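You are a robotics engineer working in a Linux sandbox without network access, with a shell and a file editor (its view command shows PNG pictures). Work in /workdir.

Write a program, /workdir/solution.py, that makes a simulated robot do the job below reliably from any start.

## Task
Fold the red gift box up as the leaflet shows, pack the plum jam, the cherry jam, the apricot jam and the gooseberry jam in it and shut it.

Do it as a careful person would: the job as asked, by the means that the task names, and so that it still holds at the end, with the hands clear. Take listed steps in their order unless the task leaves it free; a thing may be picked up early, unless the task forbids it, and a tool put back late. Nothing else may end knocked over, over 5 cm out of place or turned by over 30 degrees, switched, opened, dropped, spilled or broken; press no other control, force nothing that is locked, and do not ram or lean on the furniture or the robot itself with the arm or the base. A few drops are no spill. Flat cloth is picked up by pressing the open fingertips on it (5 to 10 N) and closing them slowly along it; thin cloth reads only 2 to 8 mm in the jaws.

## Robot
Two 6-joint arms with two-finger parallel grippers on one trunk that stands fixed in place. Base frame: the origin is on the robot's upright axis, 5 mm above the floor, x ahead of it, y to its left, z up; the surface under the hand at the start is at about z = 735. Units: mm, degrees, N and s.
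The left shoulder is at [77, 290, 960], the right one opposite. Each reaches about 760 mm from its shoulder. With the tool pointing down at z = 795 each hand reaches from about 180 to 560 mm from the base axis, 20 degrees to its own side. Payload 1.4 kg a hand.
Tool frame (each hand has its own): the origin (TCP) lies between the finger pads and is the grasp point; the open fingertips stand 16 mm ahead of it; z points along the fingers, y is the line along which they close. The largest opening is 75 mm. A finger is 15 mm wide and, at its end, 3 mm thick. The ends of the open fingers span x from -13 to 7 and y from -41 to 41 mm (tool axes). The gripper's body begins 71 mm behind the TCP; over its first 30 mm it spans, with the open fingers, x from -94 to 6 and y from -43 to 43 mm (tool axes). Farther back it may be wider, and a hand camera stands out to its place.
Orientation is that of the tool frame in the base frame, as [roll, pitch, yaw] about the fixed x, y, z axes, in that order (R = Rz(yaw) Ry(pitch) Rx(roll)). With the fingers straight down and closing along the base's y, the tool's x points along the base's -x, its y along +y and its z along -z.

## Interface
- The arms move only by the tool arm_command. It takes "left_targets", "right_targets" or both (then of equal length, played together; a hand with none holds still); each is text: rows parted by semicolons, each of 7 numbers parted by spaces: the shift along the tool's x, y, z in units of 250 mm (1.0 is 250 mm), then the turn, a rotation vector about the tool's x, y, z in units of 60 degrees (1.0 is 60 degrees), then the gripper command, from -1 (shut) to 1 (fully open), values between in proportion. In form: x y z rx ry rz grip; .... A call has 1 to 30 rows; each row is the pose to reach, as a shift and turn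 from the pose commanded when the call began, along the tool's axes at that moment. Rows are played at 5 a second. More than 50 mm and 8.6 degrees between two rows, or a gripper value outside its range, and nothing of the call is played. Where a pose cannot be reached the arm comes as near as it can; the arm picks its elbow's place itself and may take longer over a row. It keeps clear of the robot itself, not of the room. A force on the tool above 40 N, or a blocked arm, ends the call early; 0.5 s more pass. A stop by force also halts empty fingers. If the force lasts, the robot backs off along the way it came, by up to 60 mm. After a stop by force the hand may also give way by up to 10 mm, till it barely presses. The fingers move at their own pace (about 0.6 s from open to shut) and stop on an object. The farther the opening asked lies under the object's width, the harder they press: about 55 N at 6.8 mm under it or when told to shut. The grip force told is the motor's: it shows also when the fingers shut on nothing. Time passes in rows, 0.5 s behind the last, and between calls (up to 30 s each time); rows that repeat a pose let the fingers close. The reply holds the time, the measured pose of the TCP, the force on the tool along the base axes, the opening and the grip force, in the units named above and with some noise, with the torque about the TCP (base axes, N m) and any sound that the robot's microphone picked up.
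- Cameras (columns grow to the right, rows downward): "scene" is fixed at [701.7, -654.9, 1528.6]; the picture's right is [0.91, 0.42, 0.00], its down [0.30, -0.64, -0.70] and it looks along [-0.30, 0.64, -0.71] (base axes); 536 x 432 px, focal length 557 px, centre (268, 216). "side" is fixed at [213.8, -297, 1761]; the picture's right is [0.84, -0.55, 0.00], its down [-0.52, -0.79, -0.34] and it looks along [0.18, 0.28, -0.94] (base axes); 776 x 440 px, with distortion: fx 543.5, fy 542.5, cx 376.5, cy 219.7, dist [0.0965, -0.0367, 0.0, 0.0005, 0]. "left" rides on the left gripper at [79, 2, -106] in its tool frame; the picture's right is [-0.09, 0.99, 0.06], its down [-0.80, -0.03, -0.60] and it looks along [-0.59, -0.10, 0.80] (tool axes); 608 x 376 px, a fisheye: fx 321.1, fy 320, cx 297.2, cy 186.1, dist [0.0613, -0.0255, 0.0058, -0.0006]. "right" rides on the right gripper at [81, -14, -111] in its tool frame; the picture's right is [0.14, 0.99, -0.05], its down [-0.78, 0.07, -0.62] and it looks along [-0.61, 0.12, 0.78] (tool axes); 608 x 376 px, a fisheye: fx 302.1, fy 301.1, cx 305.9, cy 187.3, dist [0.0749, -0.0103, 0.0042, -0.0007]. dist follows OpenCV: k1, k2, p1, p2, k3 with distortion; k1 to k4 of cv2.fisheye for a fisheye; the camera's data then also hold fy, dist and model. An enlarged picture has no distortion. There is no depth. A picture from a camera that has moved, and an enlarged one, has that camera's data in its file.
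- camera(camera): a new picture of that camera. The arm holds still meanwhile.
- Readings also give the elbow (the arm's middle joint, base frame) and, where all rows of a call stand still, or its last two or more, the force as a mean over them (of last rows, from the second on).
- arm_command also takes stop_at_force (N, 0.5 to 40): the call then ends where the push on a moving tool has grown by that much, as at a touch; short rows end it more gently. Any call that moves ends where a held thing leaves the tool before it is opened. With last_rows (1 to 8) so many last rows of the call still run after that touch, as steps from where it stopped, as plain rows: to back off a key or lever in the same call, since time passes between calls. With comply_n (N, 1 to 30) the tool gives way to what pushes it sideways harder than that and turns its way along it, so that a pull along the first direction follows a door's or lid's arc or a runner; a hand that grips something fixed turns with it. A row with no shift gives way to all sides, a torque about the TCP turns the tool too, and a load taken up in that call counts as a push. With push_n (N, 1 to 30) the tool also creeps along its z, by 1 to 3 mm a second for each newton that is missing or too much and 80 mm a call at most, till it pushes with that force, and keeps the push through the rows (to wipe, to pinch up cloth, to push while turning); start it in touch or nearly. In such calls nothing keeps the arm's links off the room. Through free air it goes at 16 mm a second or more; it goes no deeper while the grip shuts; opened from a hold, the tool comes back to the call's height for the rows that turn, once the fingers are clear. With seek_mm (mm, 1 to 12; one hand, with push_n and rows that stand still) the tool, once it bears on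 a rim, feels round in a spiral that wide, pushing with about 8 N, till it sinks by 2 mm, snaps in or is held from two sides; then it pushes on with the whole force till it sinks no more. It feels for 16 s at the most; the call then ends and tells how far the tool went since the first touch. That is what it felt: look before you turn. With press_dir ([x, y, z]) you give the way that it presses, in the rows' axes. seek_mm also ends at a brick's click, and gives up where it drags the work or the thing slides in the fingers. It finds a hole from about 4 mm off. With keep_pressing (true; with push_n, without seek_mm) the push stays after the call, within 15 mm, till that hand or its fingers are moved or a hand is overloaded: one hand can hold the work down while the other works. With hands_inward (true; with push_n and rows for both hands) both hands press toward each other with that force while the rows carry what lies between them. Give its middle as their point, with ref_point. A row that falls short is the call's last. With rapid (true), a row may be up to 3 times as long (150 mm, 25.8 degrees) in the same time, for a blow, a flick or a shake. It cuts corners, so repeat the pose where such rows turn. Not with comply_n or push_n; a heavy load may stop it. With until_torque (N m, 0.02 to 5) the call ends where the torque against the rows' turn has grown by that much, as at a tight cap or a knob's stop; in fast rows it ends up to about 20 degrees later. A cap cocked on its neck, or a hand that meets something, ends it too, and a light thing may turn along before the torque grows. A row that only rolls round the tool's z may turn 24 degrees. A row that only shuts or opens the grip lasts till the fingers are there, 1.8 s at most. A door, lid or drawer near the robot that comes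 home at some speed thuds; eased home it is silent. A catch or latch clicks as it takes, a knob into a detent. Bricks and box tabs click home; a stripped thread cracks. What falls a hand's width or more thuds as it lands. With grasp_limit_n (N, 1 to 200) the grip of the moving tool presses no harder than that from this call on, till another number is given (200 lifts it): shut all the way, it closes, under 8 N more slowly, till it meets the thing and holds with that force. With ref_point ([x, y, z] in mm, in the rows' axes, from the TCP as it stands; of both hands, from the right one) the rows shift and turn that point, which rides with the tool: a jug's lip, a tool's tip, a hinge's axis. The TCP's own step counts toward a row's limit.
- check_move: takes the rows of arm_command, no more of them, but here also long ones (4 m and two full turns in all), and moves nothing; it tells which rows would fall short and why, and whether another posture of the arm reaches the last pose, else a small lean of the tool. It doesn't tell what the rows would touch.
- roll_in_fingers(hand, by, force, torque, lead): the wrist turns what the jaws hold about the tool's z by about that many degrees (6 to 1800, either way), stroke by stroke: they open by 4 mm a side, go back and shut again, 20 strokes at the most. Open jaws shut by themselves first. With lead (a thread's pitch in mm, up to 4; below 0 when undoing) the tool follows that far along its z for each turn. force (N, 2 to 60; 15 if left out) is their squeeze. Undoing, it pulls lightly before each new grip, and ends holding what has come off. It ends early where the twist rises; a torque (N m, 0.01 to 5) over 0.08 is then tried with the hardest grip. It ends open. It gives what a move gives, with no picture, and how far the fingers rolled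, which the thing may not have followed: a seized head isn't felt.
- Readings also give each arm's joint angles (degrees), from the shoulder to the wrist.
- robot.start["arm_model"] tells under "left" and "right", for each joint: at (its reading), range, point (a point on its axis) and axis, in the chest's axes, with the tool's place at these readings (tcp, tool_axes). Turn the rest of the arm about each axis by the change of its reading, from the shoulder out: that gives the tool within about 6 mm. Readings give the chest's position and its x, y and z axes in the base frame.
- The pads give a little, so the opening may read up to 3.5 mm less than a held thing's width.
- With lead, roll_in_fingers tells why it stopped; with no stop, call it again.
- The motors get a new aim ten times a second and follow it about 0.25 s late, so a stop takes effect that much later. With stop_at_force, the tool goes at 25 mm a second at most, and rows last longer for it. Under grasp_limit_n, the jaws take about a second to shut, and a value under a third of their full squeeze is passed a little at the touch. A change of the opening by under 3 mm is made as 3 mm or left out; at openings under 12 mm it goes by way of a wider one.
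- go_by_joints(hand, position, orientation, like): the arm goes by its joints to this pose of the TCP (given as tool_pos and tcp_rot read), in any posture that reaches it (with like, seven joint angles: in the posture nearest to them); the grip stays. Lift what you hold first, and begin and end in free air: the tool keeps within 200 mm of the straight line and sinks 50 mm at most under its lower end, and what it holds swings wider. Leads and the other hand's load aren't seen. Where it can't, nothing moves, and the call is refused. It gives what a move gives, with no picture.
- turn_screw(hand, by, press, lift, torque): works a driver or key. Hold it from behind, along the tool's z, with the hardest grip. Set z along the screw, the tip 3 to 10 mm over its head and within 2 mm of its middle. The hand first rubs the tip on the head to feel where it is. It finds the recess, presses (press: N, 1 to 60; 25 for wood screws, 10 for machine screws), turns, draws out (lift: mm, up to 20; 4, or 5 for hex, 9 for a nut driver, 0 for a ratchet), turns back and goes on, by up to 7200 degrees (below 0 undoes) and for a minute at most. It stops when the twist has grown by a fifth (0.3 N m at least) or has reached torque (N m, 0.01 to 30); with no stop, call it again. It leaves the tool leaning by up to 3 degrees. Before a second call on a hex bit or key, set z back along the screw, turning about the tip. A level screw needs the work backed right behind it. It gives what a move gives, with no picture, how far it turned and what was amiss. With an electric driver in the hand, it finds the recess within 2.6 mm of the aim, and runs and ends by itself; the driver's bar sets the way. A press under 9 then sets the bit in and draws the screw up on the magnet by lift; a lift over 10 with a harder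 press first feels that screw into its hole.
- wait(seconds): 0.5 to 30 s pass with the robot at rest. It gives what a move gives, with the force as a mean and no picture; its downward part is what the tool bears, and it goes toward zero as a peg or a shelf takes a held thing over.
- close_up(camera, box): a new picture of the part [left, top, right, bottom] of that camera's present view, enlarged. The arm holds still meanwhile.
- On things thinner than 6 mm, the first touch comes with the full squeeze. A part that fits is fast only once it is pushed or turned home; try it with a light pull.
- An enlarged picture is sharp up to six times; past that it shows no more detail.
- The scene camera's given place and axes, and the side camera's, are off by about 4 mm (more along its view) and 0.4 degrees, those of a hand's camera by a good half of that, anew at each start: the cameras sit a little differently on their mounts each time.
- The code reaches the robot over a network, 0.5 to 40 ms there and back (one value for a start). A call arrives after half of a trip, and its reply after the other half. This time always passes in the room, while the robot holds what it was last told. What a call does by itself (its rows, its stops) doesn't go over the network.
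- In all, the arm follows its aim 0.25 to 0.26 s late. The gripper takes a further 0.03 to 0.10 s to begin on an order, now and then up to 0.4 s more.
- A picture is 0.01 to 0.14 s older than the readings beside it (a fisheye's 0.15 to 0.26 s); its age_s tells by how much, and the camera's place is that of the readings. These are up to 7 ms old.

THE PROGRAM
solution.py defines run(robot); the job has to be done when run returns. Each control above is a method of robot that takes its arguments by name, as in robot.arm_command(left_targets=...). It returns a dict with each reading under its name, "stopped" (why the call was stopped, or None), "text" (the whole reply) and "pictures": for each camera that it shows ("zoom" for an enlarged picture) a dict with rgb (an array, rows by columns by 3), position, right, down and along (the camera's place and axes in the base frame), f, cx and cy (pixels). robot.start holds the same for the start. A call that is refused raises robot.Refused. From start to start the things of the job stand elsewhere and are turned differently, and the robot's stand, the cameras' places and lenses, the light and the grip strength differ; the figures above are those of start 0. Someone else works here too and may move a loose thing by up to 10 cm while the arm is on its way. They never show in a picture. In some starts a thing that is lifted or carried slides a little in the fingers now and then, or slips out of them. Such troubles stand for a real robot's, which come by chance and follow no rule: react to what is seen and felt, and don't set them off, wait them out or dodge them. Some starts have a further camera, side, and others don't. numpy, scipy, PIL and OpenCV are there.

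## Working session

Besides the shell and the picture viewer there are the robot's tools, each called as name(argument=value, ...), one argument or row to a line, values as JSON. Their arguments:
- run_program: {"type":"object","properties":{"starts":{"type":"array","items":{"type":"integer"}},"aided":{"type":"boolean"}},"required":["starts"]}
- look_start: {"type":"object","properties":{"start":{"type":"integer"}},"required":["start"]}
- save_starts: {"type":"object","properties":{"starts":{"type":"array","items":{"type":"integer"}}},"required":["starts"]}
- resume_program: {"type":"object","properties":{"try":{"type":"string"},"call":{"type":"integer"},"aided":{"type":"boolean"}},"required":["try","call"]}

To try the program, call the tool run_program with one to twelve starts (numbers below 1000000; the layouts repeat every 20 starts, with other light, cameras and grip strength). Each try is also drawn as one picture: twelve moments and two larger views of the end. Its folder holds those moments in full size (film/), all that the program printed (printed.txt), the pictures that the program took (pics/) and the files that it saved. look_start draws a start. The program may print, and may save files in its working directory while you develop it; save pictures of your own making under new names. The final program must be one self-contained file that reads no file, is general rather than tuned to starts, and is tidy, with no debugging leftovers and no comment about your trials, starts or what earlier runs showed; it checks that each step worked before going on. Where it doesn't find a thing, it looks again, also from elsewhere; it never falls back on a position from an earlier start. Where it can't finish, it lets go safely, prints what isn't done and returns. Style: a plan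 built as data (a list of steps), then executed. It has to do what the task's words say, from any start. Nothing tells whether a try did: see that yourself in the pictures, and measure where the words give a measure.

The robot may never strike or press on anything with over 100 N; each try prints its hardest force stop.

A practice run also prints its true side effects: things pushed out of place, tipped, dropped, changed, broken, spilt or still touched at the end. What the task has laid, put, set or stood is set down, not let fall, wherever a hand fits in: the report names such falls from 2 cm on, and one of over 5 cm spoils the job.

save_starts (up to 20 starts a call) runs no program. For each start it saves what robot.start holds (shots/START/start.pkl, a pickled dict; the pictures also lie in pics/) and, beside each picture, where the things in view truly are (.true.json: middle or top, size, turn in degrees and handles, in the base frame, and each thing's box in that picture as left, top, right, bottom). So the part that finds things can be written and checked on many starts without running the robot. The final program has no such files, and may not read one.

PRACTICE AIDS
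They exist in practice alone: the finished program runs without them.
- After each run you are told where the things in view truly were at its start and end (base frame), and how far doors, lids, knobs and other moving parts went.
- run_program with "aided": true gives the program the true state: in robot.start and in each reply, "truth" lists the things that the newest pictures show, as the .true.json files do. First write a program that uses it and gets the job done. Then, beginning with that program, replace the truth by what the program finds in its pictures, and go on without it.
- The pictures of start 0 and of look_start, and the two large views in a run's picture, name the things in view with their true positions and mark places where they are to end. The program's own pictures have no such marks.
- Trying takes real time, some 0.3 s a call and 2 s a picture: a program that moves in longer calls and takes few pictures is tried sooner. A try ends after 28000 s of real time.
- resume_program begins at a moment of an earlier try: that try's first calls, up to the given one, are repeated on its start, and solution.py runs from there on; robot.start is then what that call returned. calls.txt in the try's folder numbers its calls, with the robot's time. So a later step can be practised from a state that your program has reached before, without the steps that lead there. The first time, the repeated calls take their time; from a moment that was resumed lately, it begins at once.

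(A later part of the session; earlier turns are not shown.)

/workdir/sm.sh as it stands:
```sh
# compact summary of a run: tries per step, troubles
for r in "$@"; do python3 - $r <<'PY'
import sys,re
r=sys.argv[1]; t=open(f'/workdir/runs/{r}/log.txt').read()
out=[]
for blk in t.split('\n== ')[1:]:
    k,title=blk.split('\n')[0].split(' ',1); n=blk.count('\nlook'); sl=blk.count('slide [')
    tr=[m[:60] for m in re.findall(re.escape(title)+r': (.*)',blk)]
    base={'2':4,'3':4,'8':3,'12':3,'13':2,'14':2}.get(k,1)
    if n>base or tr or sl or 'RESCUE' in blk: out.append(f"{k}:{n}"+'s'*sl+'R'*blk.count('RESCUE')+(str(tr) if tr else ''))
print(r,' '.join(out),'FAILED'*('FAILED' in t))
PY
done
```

run_program(
  starts=[2001,2003,2010,2012,2014,2019,2031,2037],
  aided=true,
)

```text
start 2001: the program ran to its end; ended at 2458 s after 1359 calls; force stops 0; side effects: none; picture: runs/097_start2001/film.png
truly, at the start (base frame, mm): red gift box middle [309.0, -135.0, 738.0], turned -174.0 degrees; plum jam middle [514.0, -102.0, 764.0], turned -155.0 degrees; red gift box inside top [309.0, -137.0, 739.0], turned -174.0 degrees; cherry jam middle [527.0, -22.0, 764.0], turned 135.0 degrees; apricot jam middle [500.0, -177.0, 764.0], turned 175.0 degrees; gooseberry jam middle [527.0, 50.0, 764.0], turned -23.0 degrees; red gift box back wall middle [320.0, -237.0, 738.0], turned to -0.0 degrees (shut 90.0, open 0.0); red gift box inner wall middle [292.0, 23.0, 738.0], turned to -0.0 degrees (shut 90.0, open 0.0); red gift box wall top middle [295.0, -5.0, 738.0], turned to -0.0 degrees (shut 90.0, open 0.0); red gift box left back ear middle [437.0, -224.0, 738.0], turned to 0.0 degrees (shut 90.0, open 0.0); red gift box left side middle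 [426.0, -123.0, 738.0], turned to 0.0 degrees (shut 90.0, open 0.0); red gift box front wall middle [298.0, -34.0, 738.0], turned to -0.0 degrees (shut 90.0, open 0.0); red gift box lid middle [331.0, -333.0, 738.0], turned to 0.0 degrees (shut 90.0, open 0.0); red gift box left front ear middle [414.0, -21.0, 738.0], turned to -0.0 degrees (shut 90.0, open 0.0); red gift box right back ear middle [204.0, -249.0, 738.0], turned to 0.0 degrees (shut 90.0, open 0.0); red gift box left lid wing middle [437.0, -325.0, 738.0], turned to 0.0 degrees (shut 90.0, open 0.0)
truly, at the end (base frame, mm): red gift box middle [363.0, -24.0, 738.0], turned 175.0 degrees; plum jam middle [326.0, -53.0, 758.0], turned 166.0 degrees; red gift box inside top [363.0, -26.0, 739.0], turned 175.0 degrees; cherry jam middle [388.0, -43.0, 758.0], turned 78.0 degrees; apricot jam middle [325.0, 0.0, 758.0], turned -125.0 degrees; gooseberry jam middle [399.0, 6.0, 758.0], turned 55.0 degrees; red gift box back wall middle [356.0, -101.0, 764.0], turned to 87.7 degrees (shut 90.0, open 0.0); red gift box right back ear middle [294.0, -92.0, 764.0], turned to 90.2 degrees (shut 90.0, open 0.0); red gift box left back ear middle [420.0, -102.0, 764.0], turned to 90.2 degrees (shut 90.0, open 0.0); red gift box wall top middle [370.0, 49.0, 789.0], turned to 89.7 degrees (shut 90.0, open 0.0); red gift box right front ear middle [307.0, 54.0, 764.0], turned to 89.6 degrees (shut 90.0, open 0.0); red gift box front wall middle [370.0, 52.0, 764.0], turned to 89.4 degrees (shut 90.0, open 0.0); red gift box inner wall middle [369.0, 45.0, 764.0], turned to 89.5 degrees (shut 90.0, open 0.0); red gift box lid flap middle [369.0, 41.0, 764.0], turned to 85.9 degrees (shut 90.0, open 0.0)
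truly, parts that move: red gift box back wall turns from 90 (shut) to 0 (open) degrees: -0 at the start, -0.2 to 90.8 on the way, 87.7 at the end; red gift box inner wall turns from 90 (shut) to 0 (open) degrees: -0 at the start, -0 to 123.9 on the way, 89.5 at the end; red gift box wall top turns from 90 (shut) to 0 (open) degrees: -0 at the start, -0.2 to 91.1 on the way, 89.7 at the end; red gift box left back ear turns from 90 (shut) to 0 (open) degrees: 0 at the start, -10.6 to 172 on the way, 90.2 at the end; red gift box left side turns from 90 (shut) to 0 (open) degrees: 0 at the start, 0 to 139.7 on the way, 89.9 at the end; red gift box front wall turns from 90 (shut) to 0 (open) degrees: -0 at the start, -2.4 to 92.1 on the way, 89.4 at the end; red gift box lid turns from 90 (shut) to 0 (open) degrees: 0 at the start, -0.1 to 93.8 on the way, 93.8 at the end; red gift box left front ear turns from 90 (shut) to 0 (open) degrees: -0 at the start, -10.6 to 142.7 on the way, 89.6 at the end
True 06:04:26 1958s []

start 2003: the program ran to its end; ended at 2219 s after 1225 calls; force stops 0; side effects: none; picture: runs/097_start2003/film.png
truly, at the start (base frame, mm): red gift box middle [318.0, -25.0, 735.0], turned -178.0 degrees; plum jam middle [503.0, -66.0, 760.0], turned 106.0 degrees; red gift box inside top [318.0, -27.0, 736.0], turned -178.0 degrees; cherry jam middle [516.0, -2.0, 760.0], turned 153.0 degrees; apricot jam middle [513.0, -160.0, 760.0], turned 97.0 degrees; gooseberry jam middle [510.0, 77.0, 760.0], turned 51.0 degrees; red gift box front wall middle [315.0, 77.0, 735.0], turned to -0.0 degrees (shut 90.0, open 0.0); red gift box wall top middle [314.0, 106.0, 735.0], turned to -0.0 degrees (shut 90.0, open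 0.0); red gift box inner wall middle [313.0, 135.0, 735.0], turned to -0.0 degrees (shut 90.0, open 0.0); red gift box left front ear middle [432.0, 81.0, 735.0], turned to -0.0 degrees (shut 90.0, open 0.0); red gift box right front ear middle [198.0, 74.0, 735.0], turned to -0.0 degrees (shut 90.0, open 0.0); red gift box left side middle [435.0, -21.0, 735.0], turned to 0.0 degrees (shut 90.0, open 0.0); red gift box back wall middle [321.0, -127.0, 735.0], turned to -0.0 degrees (shut 90.0, open 0.0); red gift box right side middle [201.0, -28.0, 735.0], turned to 0.0 degrees (shut 90.0, open 0.0); red gift box right back ear middle [204.0, -130.0, 735.0], turned to 0.0 degrees (shut 90.0, open 0.0); red gift box lid middle [324.0, -224.0, 735.0], turned to 0.0 degrees (shut 90.0, open 0.0)
truly, at the end (base frame, mm): red gift box middle [363.0, 12.0, 735.0], turned 175.0 degrees; plum jam middle [326.0, -6.0, 755.0], turned 56.0 degrees; red gift box inside top [363.0, 11.0, 736.0], turned 175.0 degrees; cherry jam middle [390.0, -24.0, 755.0], turned -95.0 degrees; apricot jam middle [326.0, 42.0, 755.0], turned 176.0 degrees; gooseberry jam middle [392.0, 27.0, 755.0], turned 56.0 degrees; red gift box wall top middle [369.0, 86.0, 786.0], turned to 84.6 degrees (shut 90.0, open 0.0); red gift box right front ear middle [307.0, 91.0, 761.0], turned to 89.6 degrees (shut 90.0, open 0.0); red gift box front wall middle [370.0, 89.0, 761.0], turned to 89.5 degrees (shut 90.0, open 0.0); red gift box inner wall middle [369.0, 82.0, 761.0], turned to 94.6 degrees (shut 90.0, open 0.0); red gift box lid flap middle [369.0, 78.0, 767.0], turned to 89.7 degrees (shut 90.0, open 0.0); red gift box back wall middle [356.0, -64.0, 761.0], turned to 88.9 degrees (shut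 90.0, open 0.0); red gift box left front ear middle [432.0, 80.0, 761.0], turned to 89.6 degrees (shut 90.0, open 0.0); red gift box right back ear middle [293.0, -55.0, 761.0], turned to 89.5 degrees (shut 90.0, open 0.0); red gift box left back ear middle [419.0, -66.0, 761.0], turned to 89.5 degrees (shut 90.0, open 0.0)
truly, parts that move: red gift box front wall turns from 90 (shut) to 0 (open) degrees: -0 at the start, -1.4 to 91.9 on the way, 89.5 at the end; red gift box wall top turns from 90 (shut) to 0 (open) degrees: -0 at the start, -0.2 to 89.7 on the way, 84.6 at the end; red gift box inner wall turns from 90 (shut) to 0 (open) degrees: -0 at the start, -0 to 121.9 on the way, 94.6 at the end; red gift box left front ear turns from 90 (shut) to 0 (open) degrees: -0 at the start, -13 to 141 on the way, 89.6 at the end; red gift box right front ear turns from 90 (shut) to 0 (open) degrees: -0 at the start, -17.9 to 136.8 on the way, 89.6 at the end; red gift box left side turns from 90 (shut) to 0 (open) degrees: 0 at the start, 0 to 140.8 on the way, 89.1 at the end; red gift box back wall turns from 90 (shut) to 0 (open) degrees: -0 at the start, -1.2 to 90.8 on the way, 88.9 at the end; red gift box right side turns from 90 (shut) to 0 (open) degrees: 0 at the start, 0 to 142.7 on the way, 89.5 at the end
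True 06:01:54 1774s []

start 2010: the program ran to its end; ended at 2001 s after 1082 calls; force stops 0; side effects: none; picture: runs/097_start2010/film.png
truly, at the start (base frame, mm): red gift box middle [323.0, -49.0, 747.0], turned 166.0 degrees; plum jam middle [550.0, -83.0, 772.0], turned 155.0 degrees; red gift box inside top [323.0, -51.0, 749.0], turned 166.0 degrees; cherry jam middle [560.0, -159.0, 772.0], turned -177.0 degrees; apricot jam middle [551.0, -11.0, 772.0], turned -4.0 degrees; gooseberry jam middle [545.0, 73.0, 772.0], turned 148.0 degrees; red gift box back wall middle [298.0, -148.0, 747.0], turned to -0.0 degrees (shut 90.0, open 0.0); red gift box wall top middle [356.0, 78.0, 747.0], turned to -0.0 degrees (shut 90.0, open 0.0); red gift box inner wall middle [363.0, 106.0, 747.0], turned to -0.0 degrees (shut 90.0, open 0.0); red gift box front wall middle [349.0, 50.0, 747.0], turned to -0.0 degrees (shut 90.0, open 0.0); red gift box right front ear middle [235.0, 79.0, 747.0], turned to -0.0 degrees (shut 90.0, open 0.0); red gift box lid middle [274.0, -242.0, 747.0], turned to -0.0 degrees (shut 90.0, open 0.0); red gift box left back ear middle [411.0, -177.0, 747.0], turned to 0.0 degrees (shut 90.0, open 0.0); red gift box right back ear middle [185.0, -118.0, 747.0], turned to 0.0 degrees (shut 90.0, open 0.0); red gift box left side middle [437.0, -78.0, 747.0], turned to 0.0 degrees (shut 90.0, open 0.0); red gift box right side middle [210.0, -20.0, 747.0], turned to 0.0 degrees (shut 90.0, open 0.0)
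truly, at the end (base frame, mm): red gift box middle [340.0, -17.0, 747.0], turned 167.0 degrees; plum jam middle [550.0, -83.0, 772.0], turned 155.0 degrees; red gift box inside top [339.0, -19.0, 749.0], turned 167.0 degrees; cherry jam middle [560.0, -159.0, 772.0], turned -177.0 degrees; apricot jam middle [551.0, -11.0, 772.0], turned -4.0 degrees; gooseberry jam middle [545.0, 73.0, 772.0], turned 148.0 degrees; red gift box lid flap middle [281.0, -271.0, 849.0], turned to 26.5 degrees (shut 90.0, open 0.0); red gift box left lid wing middle [400.0, -227.0, 795.0], turned to 0.1 degrees (shut 90.0, open 0.0); red gift box lid middle [297.0, -200.0, 793.0], turned to 22.1 degrees (shut 90.0, open 0.0); red gift box right lid wing middle [193.0, -181.0, 793.0], turned to -7.9 degrees (shut 90.0, open 0.0); red gift box back wall middle [317.0, -117.0, 752.0], turned to 9.5 degrees (shut 90.0, open 0.0); red gift box left back ear middle [386.0, -99.0, 773.0], turned to 99.2 degrees (shut 90.0, open 0.0); red gift box right front ear middle [295.0, 68.0, 773.0], turned to 89.6 degrees (shut 90.0, open 0.0); red gift box right back ear middle [262.0, -70.0, 773.0], turned to 99.4 degrees (shut 90.0, open 0.0); red gift box wall top middle [356.0, 54.0, 798.0], turned to 91.2 degrees (shut 90.0, open 0.0); red gift box front wall middle [357.0, 58.0, 773.0], turned to 89.4 degrees (shut 90.0, open 0.0)
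truly, parts that move: red gift box back wall turns from 90 (shut) to 0 (open) degrees: -0 at the start, -0.4 to 9.6 on the way, 9.5 at the end; red gift box wall top turns from 90 (shut) to 0 (open) degrees: -0 at the start, -0.3 to 92.6 on the way, 91.2 at the end; red gift box inner wall turns from 90 (shut) to 0 (open) degrees: -0 at the start, -0 to 122.8 on the way, 88 at the end; red gift box front wall turns from 90 (shut) to 0 (open) degrees: -0 at the start, -1.4 to 92.5 on the way, 89.4 at the end; red gift box right front ear turns from 90 (shut) to 0 (open) degrees: -0 at the start, -18.5 to 138 on the way, 89.6 at the end; red gift box lid turns from 90 (shut) to 0 (open) degrees: -0 at the start, -0.1 to 60.5 on the way, 22.1 at the end; red gift box left back ear turns from 90 (shut) to 0 (open) degrees: 0 at the start, -13.5 to 172 on the way, 99.2 at the end; red gift box right back ear turns from 90 (shut) to 0 (open) degrees: 0 at the start, -18.5 to 172 on the way, 99.4 at the end
False 06:00:01 1645s ['FAILED 12 raise the back wall\n']

start 2012: the program ran to its end; ended at 2207 s after 1238 calls; force stops 0; side effects: none; picture: runs/097_start2012/film.png
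truly, at the start (base frame, mm): red gift box middle [312.0, -80.0, 744.0], turned 164.0 degrees; plum jam middle [515.0, 226.0, 770.0], turned 143.0 degrees; red gift box inside top [312.0, -82.0, 746.0], turned 164.0 degrees; cherry jam middle [502.0, 5.0, 770.0], turned 158.0 degrees; apricot jam middle [504.0, -70.0, 770.0], turned -103.0 degrees; gooseberry jam middle [518.0, 103.0, 770.0], turned 71.0 degrees; red gift box back wall middle [285.0, -179.0, 744.0], turned to -0.0 degrees (shut 90.0, open 0.0); red gift box left side middle [425.0, -112.0, 744.0], turned to 0.0 degrees (shut 90.0, open 0.0); red gift box front wall middle [340.0, 18.0, 744.0], turned to -0.0 degrees (shut 90.0, open 0.0); red gift box right side middle [199.0, -48.0, 744.0], turned to 0.0 degrees (shut 90.0, open 0.0); red gift box left back ear middle [397.0, -210.0, 744.0], turned to 0.0 degrees (shut 90.0, open 0.0); red gift box wall top middle [348.0, 46.0, 744.0], turned to -0.0 degrees (shut 90.0, open 0.0); red gift box right back ear middle [172.0, -146.0, 744.0], turned to 0.0 degrees (shut 90.0, open 0.0); red gift box left front ear middle [453.0, -13.0, 744.0], turned to -0.0 degrees (shut 90.0, open 0.0); red gift box inner wall middle [355.0, 74.0, 744.0], turned to -0.0 degrees (shut 90.0, open 0.0); red gift box right front ear middle [227.0, 50.0, 744.0], turned to -0.0 degrees (shut 90.0, open 0.0)
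truly, at the end (base frame, mm): red gift box middle [366.0, 14.0, 744.0], turned 175.0 degrees; plum jam middle [326.0, -4.0, 765.0], turned 27.0 degrees; red gift box inside top [366.0, 12.0, 746.0], turned 175.0 degrees; cherry jam middle [393.0, -10.0, 765.0], turned 58.0 degrees; apricot jam middle [330.0, 45.0, 765.0], turned -5.0 degrees; gooseberry jam middle [398.0, 52.0, 765.0], turned -2.0 degrees; red gift box wall top middle [372.0, 87.0, 795.0], turned to 88.5 degrees (shut 90.0, open 0.0); red gift box right front ear middle [310.0, 92.0, 770.0], turned to 89.6 degrees (shut 90.0, open 0.0); red gift box front wall middle [372.0, 90.0, 770.0], turned to 89.4 degrees (shut 90.0, open 0.0); red gift box inner wall middle [371.0, 83.0, 770.0], turned to 90.7 degrees (shut 90.0, open 0.0); red gift box lid flap middle [371.0, 79.0, 773.0], turned to 86.9 degrees (shut 90.0, open 0.0); red gift box left front ear middle [434.0, 82.0, 770.0], turned to 89.6 degrees (shut 90.0, open 0.0); red gift box back wall middle [359.0, -64.0, 770.0], turned to 87.6 degrees (shut 90.0, open 0.0); red gift box right back ear middle [297.0, -54.0, 770.0], turned to 89.6 degrees (shut 90.0, open 0.0); red gift box left back ear middle [422.0, -65.0, 770.0], turned to 89.7 degrees (shut 90.0, open 0.0)
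truly, parts that move: red gift box back wall turns from 90 (shut) to 0 (open) degrees: -0 at the start, -1.2 to 90.8 on the way, 87.6 at the end; red gift box left side turns from 90 (shut) to 0 (open) degrees: 0 at the start, 0 to 143.2 on the way, 89.6 at the end; red gift box front wall turns from 90 (shut) to 0 (open) degrees: -0 at the start, -1 to 92.2 on the way, 89.4 at the end; red gift box right side turns from 90 (shut) to 0 (open) degrees: 0 at the start, 0 to 142.2 on the way, 89.5 at the end; red gift box left back ear turns from 90 (shut) to 0 (open) degrees: 0 at the start, -19.7 to 172 on the way, 89.7 at the end; red gift box wall top turns from 90 (shut) to 0 (open) degrees: -0 at the start, -0.3 to 90 on the way, 88.5 at the end; red gift box right back ear turns from 90 (shut) to 0 (open) degrees: 0 at the start, -17 to 172 on the way, 89.6 at the end; red gift box left front ear turns from 90 (shut) to 0 (open) degrees: -0 at the start, -19.7 to 142.1 on the way, 89.6 at the end
True 06:01:45 1781s []

start 2014: the program ran to its end; ended at 2681 s after 1472 calls; force stops 1, the hardest at 62 N; side effects: none; picture: runs/097_start2014/film.png
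truly, at the start (base frame, mm): red gift box middle [258.0, 101.0, 735.0], turned 176.0 degrees; plum jam middle [521.0, 6.0, 763.0], turned 99.0 degrees; red gift box inside top [257.0, 100.0, 737.0], turned 176.0 degrees; cherry jam middle [492.0, 224.0, 763.0], turned 63.0 degrees; apricot jam middle [514.0, 139.0, 763.0], turned -86.0 degrees; gooseberry jam middle [504.0, 81.0, 763.0], turned -111.0 degrees; red gift box back wall middle [250.0, -1.0, 735.0], turned to -0.0 degrees (shut 90.0, open 0.0); red gift box lid middle [243.0, -98.0, 735.0], turned to 0.0 degrees (shut 90.0, open 0.0); red gift box left back ear middle [367.0, -9.0, 735.0], turned to 0.0 degrees (shut 90.0, open 0.0); red gift box left lid wing middle [349.0, -108.0, 735.0], turned to 0.0 degrees (shut 90.0, open 0.0); red gift box right back ear middle [134.0, 8.0, 735.0], turned to 0.0 degrees (shut 90.0, open 0.0); red gift box right lid wing middle [137.0, -93.0, 735.0], turned to 0.0 degrees (shut 90.0, open 0.0); red gift box left side middle [374.0, 93.0, 735.0], turned to 0.0 degrees (shut 90.0, open 0.0); red gift box lid flap middle [237.0, -190.0, 735.0], turned to 0.0 degrees (shut 90.0, open 0.0); red gift box right side middle [141.0, 110.0, 735.0], turned to 0.0 degrees (shut 90.0, open 0.0); red gift box inner wall middle [269.0, 260.0, 735.0], turned to -0.0 degrees (shut 90.0, open 0.0)
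truly, at the end (base frame, mm): red gift box middle [368.0, -18.0, 735.0], turned 174.0 degrees; plum jam middle [316.0, -56.0, 757.0], turned 67.0 degrees; red gift box inside top [368.0, -20.0, 737.0], turned 174.0 degrees; cherry jam middle [386.0, -42.0, 757.0], turned -2.0 degrees; apricot jam middle [331.0, 16.0, 757.0], turned -140.0 degrees; gooseberry jam middle [395.0, -2.0, 757.0], turned -65.0 degrees; red gift box back wall middle [361.0, -96.0, 761.0], turned to 87.8 degrees (shut 90.0, open 0.0); red gift box right back ear middle [298.0, -84.0, 761.0], turned to 91.8 degrees (shut 90.0, open 0.0); red gift box left back ear middle [424.0, -97.0, 761.0], turned to 89.9 degrees (shut 90.0, open 0.0); red gift box right front ear middle [313.0, 61.0, 761.0], turned to 89.6 degrees (shut 90.0, open 0.0); red gift box wall top middle [376.0, 55.0, 787.0], turned to 84.4 degrees (shut 90.0, open 0.0); red gift box front wall middle [376.0, 58.0, 761.0], turned to 89.5 degrees (shut 90.0, open 0.0); jam board middle [506.0, 124.0, 738.0], turned -88.0 degrees; red gift box inner wall middle [375.0, 51.0, 762.0], turned to 94.7 degrees (shut 90.0, open 0.0); red gift box lid flap middle [375.0, 47.0, 762.0], turned to 86.2 degrees (shut 90.0, open 0.0)
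truly, parts that move: red gift box back wall turns from 90 (shut) to 0 (open) degrees: -0 at the start, -3 to 90.8 on the way, 87.8 at the end; red gift box lid turns from 90 (shut) to 0 (open) degrees: 0 at the start, -0.2 to 93.6 on the way, 93.6 at the end; red gift box left back ear turns from 90 (shut) to 0 (open) degrees: 0 at the start, -9.9 to 172 on the way, 89.9 at the end; red gift box left lid wing turns from 90 (shut) to 0 (open) degrees: 0 at the start, 0 to 172 on the way, 99.2 at the end; red gift box right back ear turns from 90 (shut) to 0 (open) degrees: 0 at the start, -9.5 to 172 on the way, 91.8 at the end; red gift box right lid wing turns from 90 (shut) to 0 (open) degrees: 0 at the start, 0 to 172 on the way, 99.1 at the end; red gift box left side turns from 90 (shut) to 0 (open) degrees: 0 at the start, 0 to 139.4 on the way, 90.4 at the end; red gift box lid flap turns from 90 (shut) to 0 (open) degrees: 0 at the start, 0 to 119.5 on the way, 86.2 at the end
True 06:06:41 2076s []

start 2019: the program ran to its end; ended at 2203 s after 1215 calls; force stops 0; side effects: none; picture: runs/097_start2019/film.png
truly, at the start (base frame, mm): red gift box middle [297.0, -62.0, 746.0], turned -179.0 degrees; plum jam middle [498.0, -173.0, 773.0], turned 39.0 degrees; red gift box inside top [297.0, -64.0, 748.0], turned -179.0 degrees; cherry jam middle [522.0, -250.0, 773.0], turned -131.0 degrees; apricot jam middle [538.0, -32.0, 773.0], turned -43.0 degrees; gooseberry jam middle [518.0, -101.0, 773.0], turned -26.0 degrees; red gift box lid middle [299.0, -262.0, 746.0], turned to 0.0 degrees (shut 90.0, open 0.0); red gift box wall top middle [296.0, 69.0, 746.0], turned to -0.0 degrees (shut 90.0, open 0.0); red gift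 box front wall middle [296.0, 40.0, 746.0], turned to -0.0 degrees (shut 90.0, open 0.0); red gift box inner wall middle [295.0, 97.0, 746.0], turned to -0.0 degrees (shut 90.0, open 0.0); red gift box lid flap middle [300.0, -354.0, 746.0], turned to 0.0 degrees (shut 90.0, open 0.0); red gift box right front ear middle [179.0, 39.0, 746.0], turned to -0.0 degrees (shut 90.0, open 0.0); red gift box left lid wing middle [406.0, -264.0, 746.0], turned to 0.0 degrees (shut 90.0, open 0.0); red gift box right lid wing middle [193.0, -266.0, 746.0], turned to 0.0 degrees (shut 90.0, open 0.0); red gift box back wall middle [298.0, -165.0, 746.0], turned to -0.0 degrees (shut 90.0, open 0.0); red gift box left front ear middle [413.0, 41.0, 746.0], turned to -0.0 degrees (shut 90.0, open 0.0)
truly, at the end (base frame, mm): red gift box middle [362.0, 11.0, 746.0], turned 175.0 degrees; plum jam middle [323.0, -19.0, 768.0], turned 55.0 degrees; red gift box inside top [362.0, 10.0, 748.0], turned 175.0 degrees; cherry jam middle [392.0, -23.0, 768.0], turned -6.0 degrees; apricot jam middle [328.0, 46.0, 768.0], turned -80.0 degrees; gooseberry jam middle [394.0, 30.0, 768.0], turned 56.0 degrees; red gift box wall top middle [369.0, 85.0, 797.0], turned to 86.7 degrees (shut 90.0, open 0.0); red gift box right front ear middle [306.0, 90.0, 772.0], turned to 89.6 degrees (shut 90.0, open 0.0); red gift box front wall middle [369.0, 88.0, 772.0], turned to 89.4 degrees (shut 90.0, open 0.0); red gift box inner wall middle [368.0, 81.0, 772.0], turned to 92.5 degrees (shut 90.0, open 0.0); red gift box lid flap middle [368.0, 76.0, 777.0], turned to 87.7 degrees (shut 90.0, open 0.0); red gift box left front ear middle [431.0, 79.0, 772.0], turned to 89.6 degrees (shut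 90.0, open 0.0); red gift box back wall middle [356.0, -66.0, 772.0], turned to 87.5 degrees (shut 90.0, open 0.0); red gift box right back ear middle [293.0, -57.0, 772.0], turned to 89.4 degrees (shut 90.0, open 0.0); red gift box left back ear middle [420.0, -67.0, 772.0], turned to 89.4 degrees (shut 90.0, open 0.0); jam board middle [523.0, -132.0, 749.0], turned -95.0 degrees
truly, parts that move: red gift box lid turns from 90 (shut) to 0 (open) degrees: 0 at the start, -0.1 to 91.9 on the way, 91.9 at the end; red gift box wall top turns from 90 (shut) to 0 (open) degrees: -0 at the start, -0.3 to 90.1 on the way, 86.7 at the end; red gift box front wall turns from 90 (shut) to 0 (open) degrees: -0 at the start, -1.3 to 93 on the way, 89.4 at the end; red gift box inner wall turns from 90 (shut) to 0 (open) degrees: -0 at the start, -0 to 123.3 on the way, 92.5 at the end; red gift box lid flap turns from 90 (shut) to 0 (open) degrees: 0 at the start, 0 to 106.2 on the way, 87.7 at the end; red gift box right front ear turns from 90 (shut) to 0 (open) degrees: -0 at the start, -13.8 to 131.4 on the way, 89.6 at the end; red gift box left lid wing turns from 90 (shut) to 0 (open) degrees: 0 at the start, 0 to 172 on the way, 98.7 at the end; red gift box right lid wing turns from 90 (shut) to 0 (open) degrees: 0 at the start, 0 to 172 on the way, 98.3 at the end
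True 06:01:10 1745s []

start 2031: the program ran to its end; ended at 2658 s after 1455 calls; force stops 0; side effects: none; picture: runs/097_start2031/film.png
truly, at the start (base frame, mm): red gift box middle [284.0, -33.0, 735.0], turned -166.0 degrees; plum jam middle [500.0, -18.0, 762.0], turned 23.0 degrees; red gift box inside top [284.0, -34.0, 736.0], turned -166.0 degrees; cherry jam middle [505.0, -108.0, 762.0], turned -53.0 degrees; apricot jam middle [508.0, 47.0, 762.0], turned 50.0 degrees; gooseberry jam middle [491.0, 129.0, 762.0], turned -149.0 degrees; red gift box inner wall middle [244.0, 122.0, 735.0], turned to -0.0 degrees (shut 90.0, open 0.0); red gift box wall top middle [251.0, 94.0, 735.0], turned to -0.0 degrees (shut 90.0, open 0.0); red gift box left front ear middle [372.0, 96.0, 735.0], turned to -0.0 degrees (shut 90.0, open 0.0); red gift box front wall middle [259.0, 66.0, 735.0], turned to -0.0 degrees (shut 90.0, open 0.0); red gift box back wall middle [309.0, -132.0, 735.0], turned to -0.0 degrees (shut 90.0, open 0.0); red gift box lid middle [333.0, -226.0, 735.0], turned to 0.0 degrees (shut 90.0, open 0.0); red gift box right back ear middle [196.0, -160.0, 735.0], turned to 0.0 degrees (shut 90.0, open 0.0); red gift box left back ear middle [422.0, -102.0, 735.0], turned to 0.0 degrees (shut 90.0, open 0.0); red gift box right lid wing middle [231.0, -255.0, 735.0], turned to 0.0 degrees (shut 90.0, open 0.0); red gift box right side middle [170.0, -62.0, 735.0], turned to 0.0 degrees (shut 90.0, open 0.0)
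truly, at the end (base frame, mm): red gift box middle [358.0, 17.0, 735.0], turned -180.0 degrees; plum jam middle [320.0, -20.0, 757.0], turned 22.0 degrees; red gift box inside top [358.0, 15.0, 736.0], turned -180.0 degrees; cherry jam middle [382.0, -12.0, 757.0], turned 99.0 degrees; apricot jam middle [320.0, 49.0, 757.0], turned -37.0 degrees; gooseberry jam middle [389.0, 48.0, 757.0], turned 107.0 degrees; red gift box wall top middle [358.0, 91.0, 786.0], turned to 85.7 degrees (shut 90.0, open 0.0); red gift box front wall middle [358.0, 94.0, 760.0], turned to 89.4 degrees (shut 90.0, open 0.0); red gift box inner wall middle [358.0, 87.0, 761.0], turned to 93.5 degrees (shut 90.0, open 0.0); red gift box lid flap middle [358.0, 82.0, 766.0], turned to 87.7 degrees (shut 90.0, open 0.0); red gift box left front ear middle [420.0, 90.0, 760.0], turned to 89.6 degrees (shut 90.0, open 0.0); red gift box right back ear middle [295.0, -57.0, 761.0], turned to 89.4 degrees (shut 90.0, open 0.0); red gift box back wall middle [358.0, -61.0, 760.0], turned to 87.5 degrees (shut 90.0, open 0.0)
truly, parts that move: red gift box inner wall turns from 90 (shut) to 0 (open) degrees: -0 at the start, -0.1 to 120.7 on the way, 93.5 at the end; red gift box wall top turns from 90 (shut) to 0 (open) degrees: -0 at the start, -0 to 89.2 on the way, 85.7 at the end; red gift box left front ear turns from 90 (shut) to 0 (open) degrees: -0 at the start, -17.1 to 139.3 on the way, 89.6 at the end; red gift box front wall turns from 90 (shut) to 0 (open) degrees: -0 at the start, -0.1 to 91.5 on the way, 89.4 at the end; red gift box back wall turns from 90 (shut) to 0 (open) degrees: -0 at the start, -1.3 to 90.8 on the way, 87.5 at the end; red gift box lid turns from 90 (shut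) to 0 (open) degrees: 0 at the start, -0.1 to 91.9 on the way, 91.9 at the end; red gift box right back ear turns from 90 (shut) to 0 (open) degrees: 0 at the start, -14.4 to 172 on the way, 89.4 at the end; red gift box left back ear turns from 90 (shut) to 0 (open) degrees: 0 at the start, -17.1 to 172 on the way, 89.6 at the end
True 06:08:12 2135s []

start 2037: the program ran to its end; ended at 2275 s after 1331 calls; force stops 1, the hardest at 47 N; side effects: none; picture: runs/097_start2037/film.png
truly, at the start (base frame, mm): red gift box middle [267.0, -5.0, 747.0], turned 175.0 degrees; plum jam middle [469.0, -108.0, 775.0], turned -30.0 degrees; red gift box inside top [267.0, -7.0, 749.0], turned 175.0 degrees; cherry jam middle [484.0, -193.0, 775.0], turned 9.0 degrees; apricot jam middle [485.0, -245.0, 775.0], turned 151.0 degrees; gooseberry jam middle [509.0, -343.0, 775.0], turned -170.0 degrees; red gift box lid flap middle [243.0, -296.0, 747.0], turned to 0.0 degrees (shut 90.0, open 0.0); red gift box left lid wing middle [356.0, -216.0, 747.0], turned to 0.0 degrees (shut 90.0, open 0.0); red gift box lid middle [250.0, -204.0, 747.0], turned to 0.0 degrees (shut 90.0, open 0.0); jam board middle [493.0, -210.0, 750.0], turned 102.0 degrees; red gift box right lid wing middle [144.0, -198.0, 747.0], turned to 0.0 degrees (shut 90.0, open 0.0); red gift box left back ear middle [375.0, -116.0, 747.0], turned to 0.0 degrees (shut 90.0, open 0.0); red gift box back wall middle [258.0, -107.0, 747.0], turned to -0.0 degrees (shut 90.0, open 0.0); red gift box inner wall middle [280.0, 154.0, 747.0], turned to -0.0 degrees (shut 90.0, open 0.0); red gift box wall top middle [278.0, 125.0, 747.0], turned to -0.0 degrees (shut 90.0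, open 0.0); red gift box right back ear middle [142.0, -97.0, 747.0], turned to 0.0 degrees (shut 90.0, open 0.0)
truly, at the end (base frame, mm): red gift box middle [352.0, 50.0, 747.0], turned 171.0 degrees; plum jam middle [313.0, 26.0, 770.0], turned -93.0 degrees; red gift box inside top [351.0, 48.0, 749.0], turned 171.0 degrees; cherry jam middle [375.0, 11.0, 770.0], turned -93.0 degrees; apricot jam middle [313.0, 73.0, 770.0], turned -163.0 degrees; gooseberry jam middle [382.0, 64.0, 770.0], turned -119.0 degrees; red gift box right front ear middle [301.0, 132.0, 773.0], turned to 89.6 degrees (shut 90.0, open 0.0); red gift box wall top middle [363.0, 123.0, 798.0], turned to 88.4 degrees (shut 90.0, open 0.0); red gift box front wall middle [363.0, 126.0, 773.0], turned to 89.4 degrees (shut 90.0, open 0.0); red gift box inner wall middle [362.0, 119.0, 773.0], turned to 90.8 degrees (shut 90.0, open 0.0); red gift box lid flap middle [361.0, 115.0, 776.0], turned to 88.1 degrees (shut 90.0, open 0.0); jam board middle [502.0, -209.0, 750.0], turned 99.0 degrees; red gift box left front ear middle [424.0, 113.0, 773.0], turned to 89.6 degrees (shut 90.0, open 0.0); red gift box right side middle [261.0, 64.0, 773.0], turned to 89.3 degrees (shut 90.0, open 0.0); red gift box right lid wing middle [268.0, 60.0, 779.0], turned to 97.7 degrees (shut 90.0, open 0.0); red gift box lid middle [351.0, 44.0, 798.0], turned to 91.8 degrees (shut 90.0, open 0.0)
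truly, parts that move: red gift box lid flap turns from 90 (shut) to 0 (open) degrees: 0 at the start, -6.8 to 116.5 on the way, 88.1 at the end; red gift box left lid wing turns from 90 (shut) to 0 (open) degrees: 0 at the start, 0 to 172 on the way, 97.8 at the end; red gift box lid turns from 90 (shut) to 0 (open) degrees: 0 at the start, -1.3 to 91.8 on the way, 91.8 at the end; red gift box right lid wing turns from 90 (shut) to 0 (open) degrees: 0 at the start, 0 to 172 on the way, 97.7 at the end; red gift box left back ear turns from 90 (shut) to 0 (open) degrees: 0 at the start, -10.3 to 172 on the way, 89.5 at the end; red gift box back wall turns from 90 (shut) to 0 (open) degrees: -0 at the start, -0 to 90.8 on the way, 88.4 at the end; red gift box inner wall turns from 90 (shut) to 0 (open) degrees: -0 at the start, -0 to 120.6 on the way, 90.8 at the end; red gift box wall top turns from 90 (shut) to 0 (open) degrees: -0 at the start, -0.2 to 90.1 on the way, 88.4 at the end
True 06:03:29 1853s []
```

```bash
cd /workdir; ls; ls runs | tail -20; sh sm.sh $(cd runs; ls -d 097_*) | cut -c1-260
```

```text
__pycache__
dev
ed.py
lg.sh
lk.sh
m.png
m1.png
m2.png
mk.sh
mm.py
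mont.py
pics
pl.sh
runs
shots
sm.sh
solution.py
src
start0
tr.py
094_start2002
094_start2004
094_start2005
094_start2006
094_start2008
094_start2011
094_start2016
094_start2017
094_start2018
095_start2001
096_start17
096_start2001
097_start2001
097_start2003
097_start2010
097_start2012
097_start2014
097_start2019
097_start2031
097_start2037
097_start2001 2:10sssss['the left arm stopped: stopped in row 1 (left hand): the arm ', 'the left arm stopped: stopped in row 1 (left hand): the arm '] 3:5s['the left arm stopped: stopped in row 3 (left hand): the arm '] 14:3s 
097_start2003 3:5s['the right arm stopped: stopped in row 1 (right hand): the ar', 'the right arm stopped: stopped in row 1 (right hand): the ar'] 6:2s 13:3s 14:3s 
097_start2010 2:5s 9:2['the creases are still too stiff'] 12:12 FAILED
097_start2012 2:6ss['the right arm stopped: stopped in row 1 (right hand): the ar'] 3:5s 14:3s 
097_start2014 2:5ss 3:5s 4:10ssssssss["the box doesn't slide where it should"] 9:2['the left arm stopped: stopped in row 3 (right hand): the for'] 14:4ss 15:2s 
097_start2019 2:5s 3:5s 9:2['the creases are still too stiff'] 14:3s 
097_start2031 2:9sss 3:8ssss 13:3s 14:3s 20:2 
097_start2037 2:5s 3:4['the left arm stopped: stopped in row 1 (left hand): the arm ', 'the left arm stopped: stopped in row 1 (left hand): the arm '] 7:2s 9:3R['the left arm stopped: stopped in row 4 (right hand): the for', 'the creases are still too stiff'] 
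```

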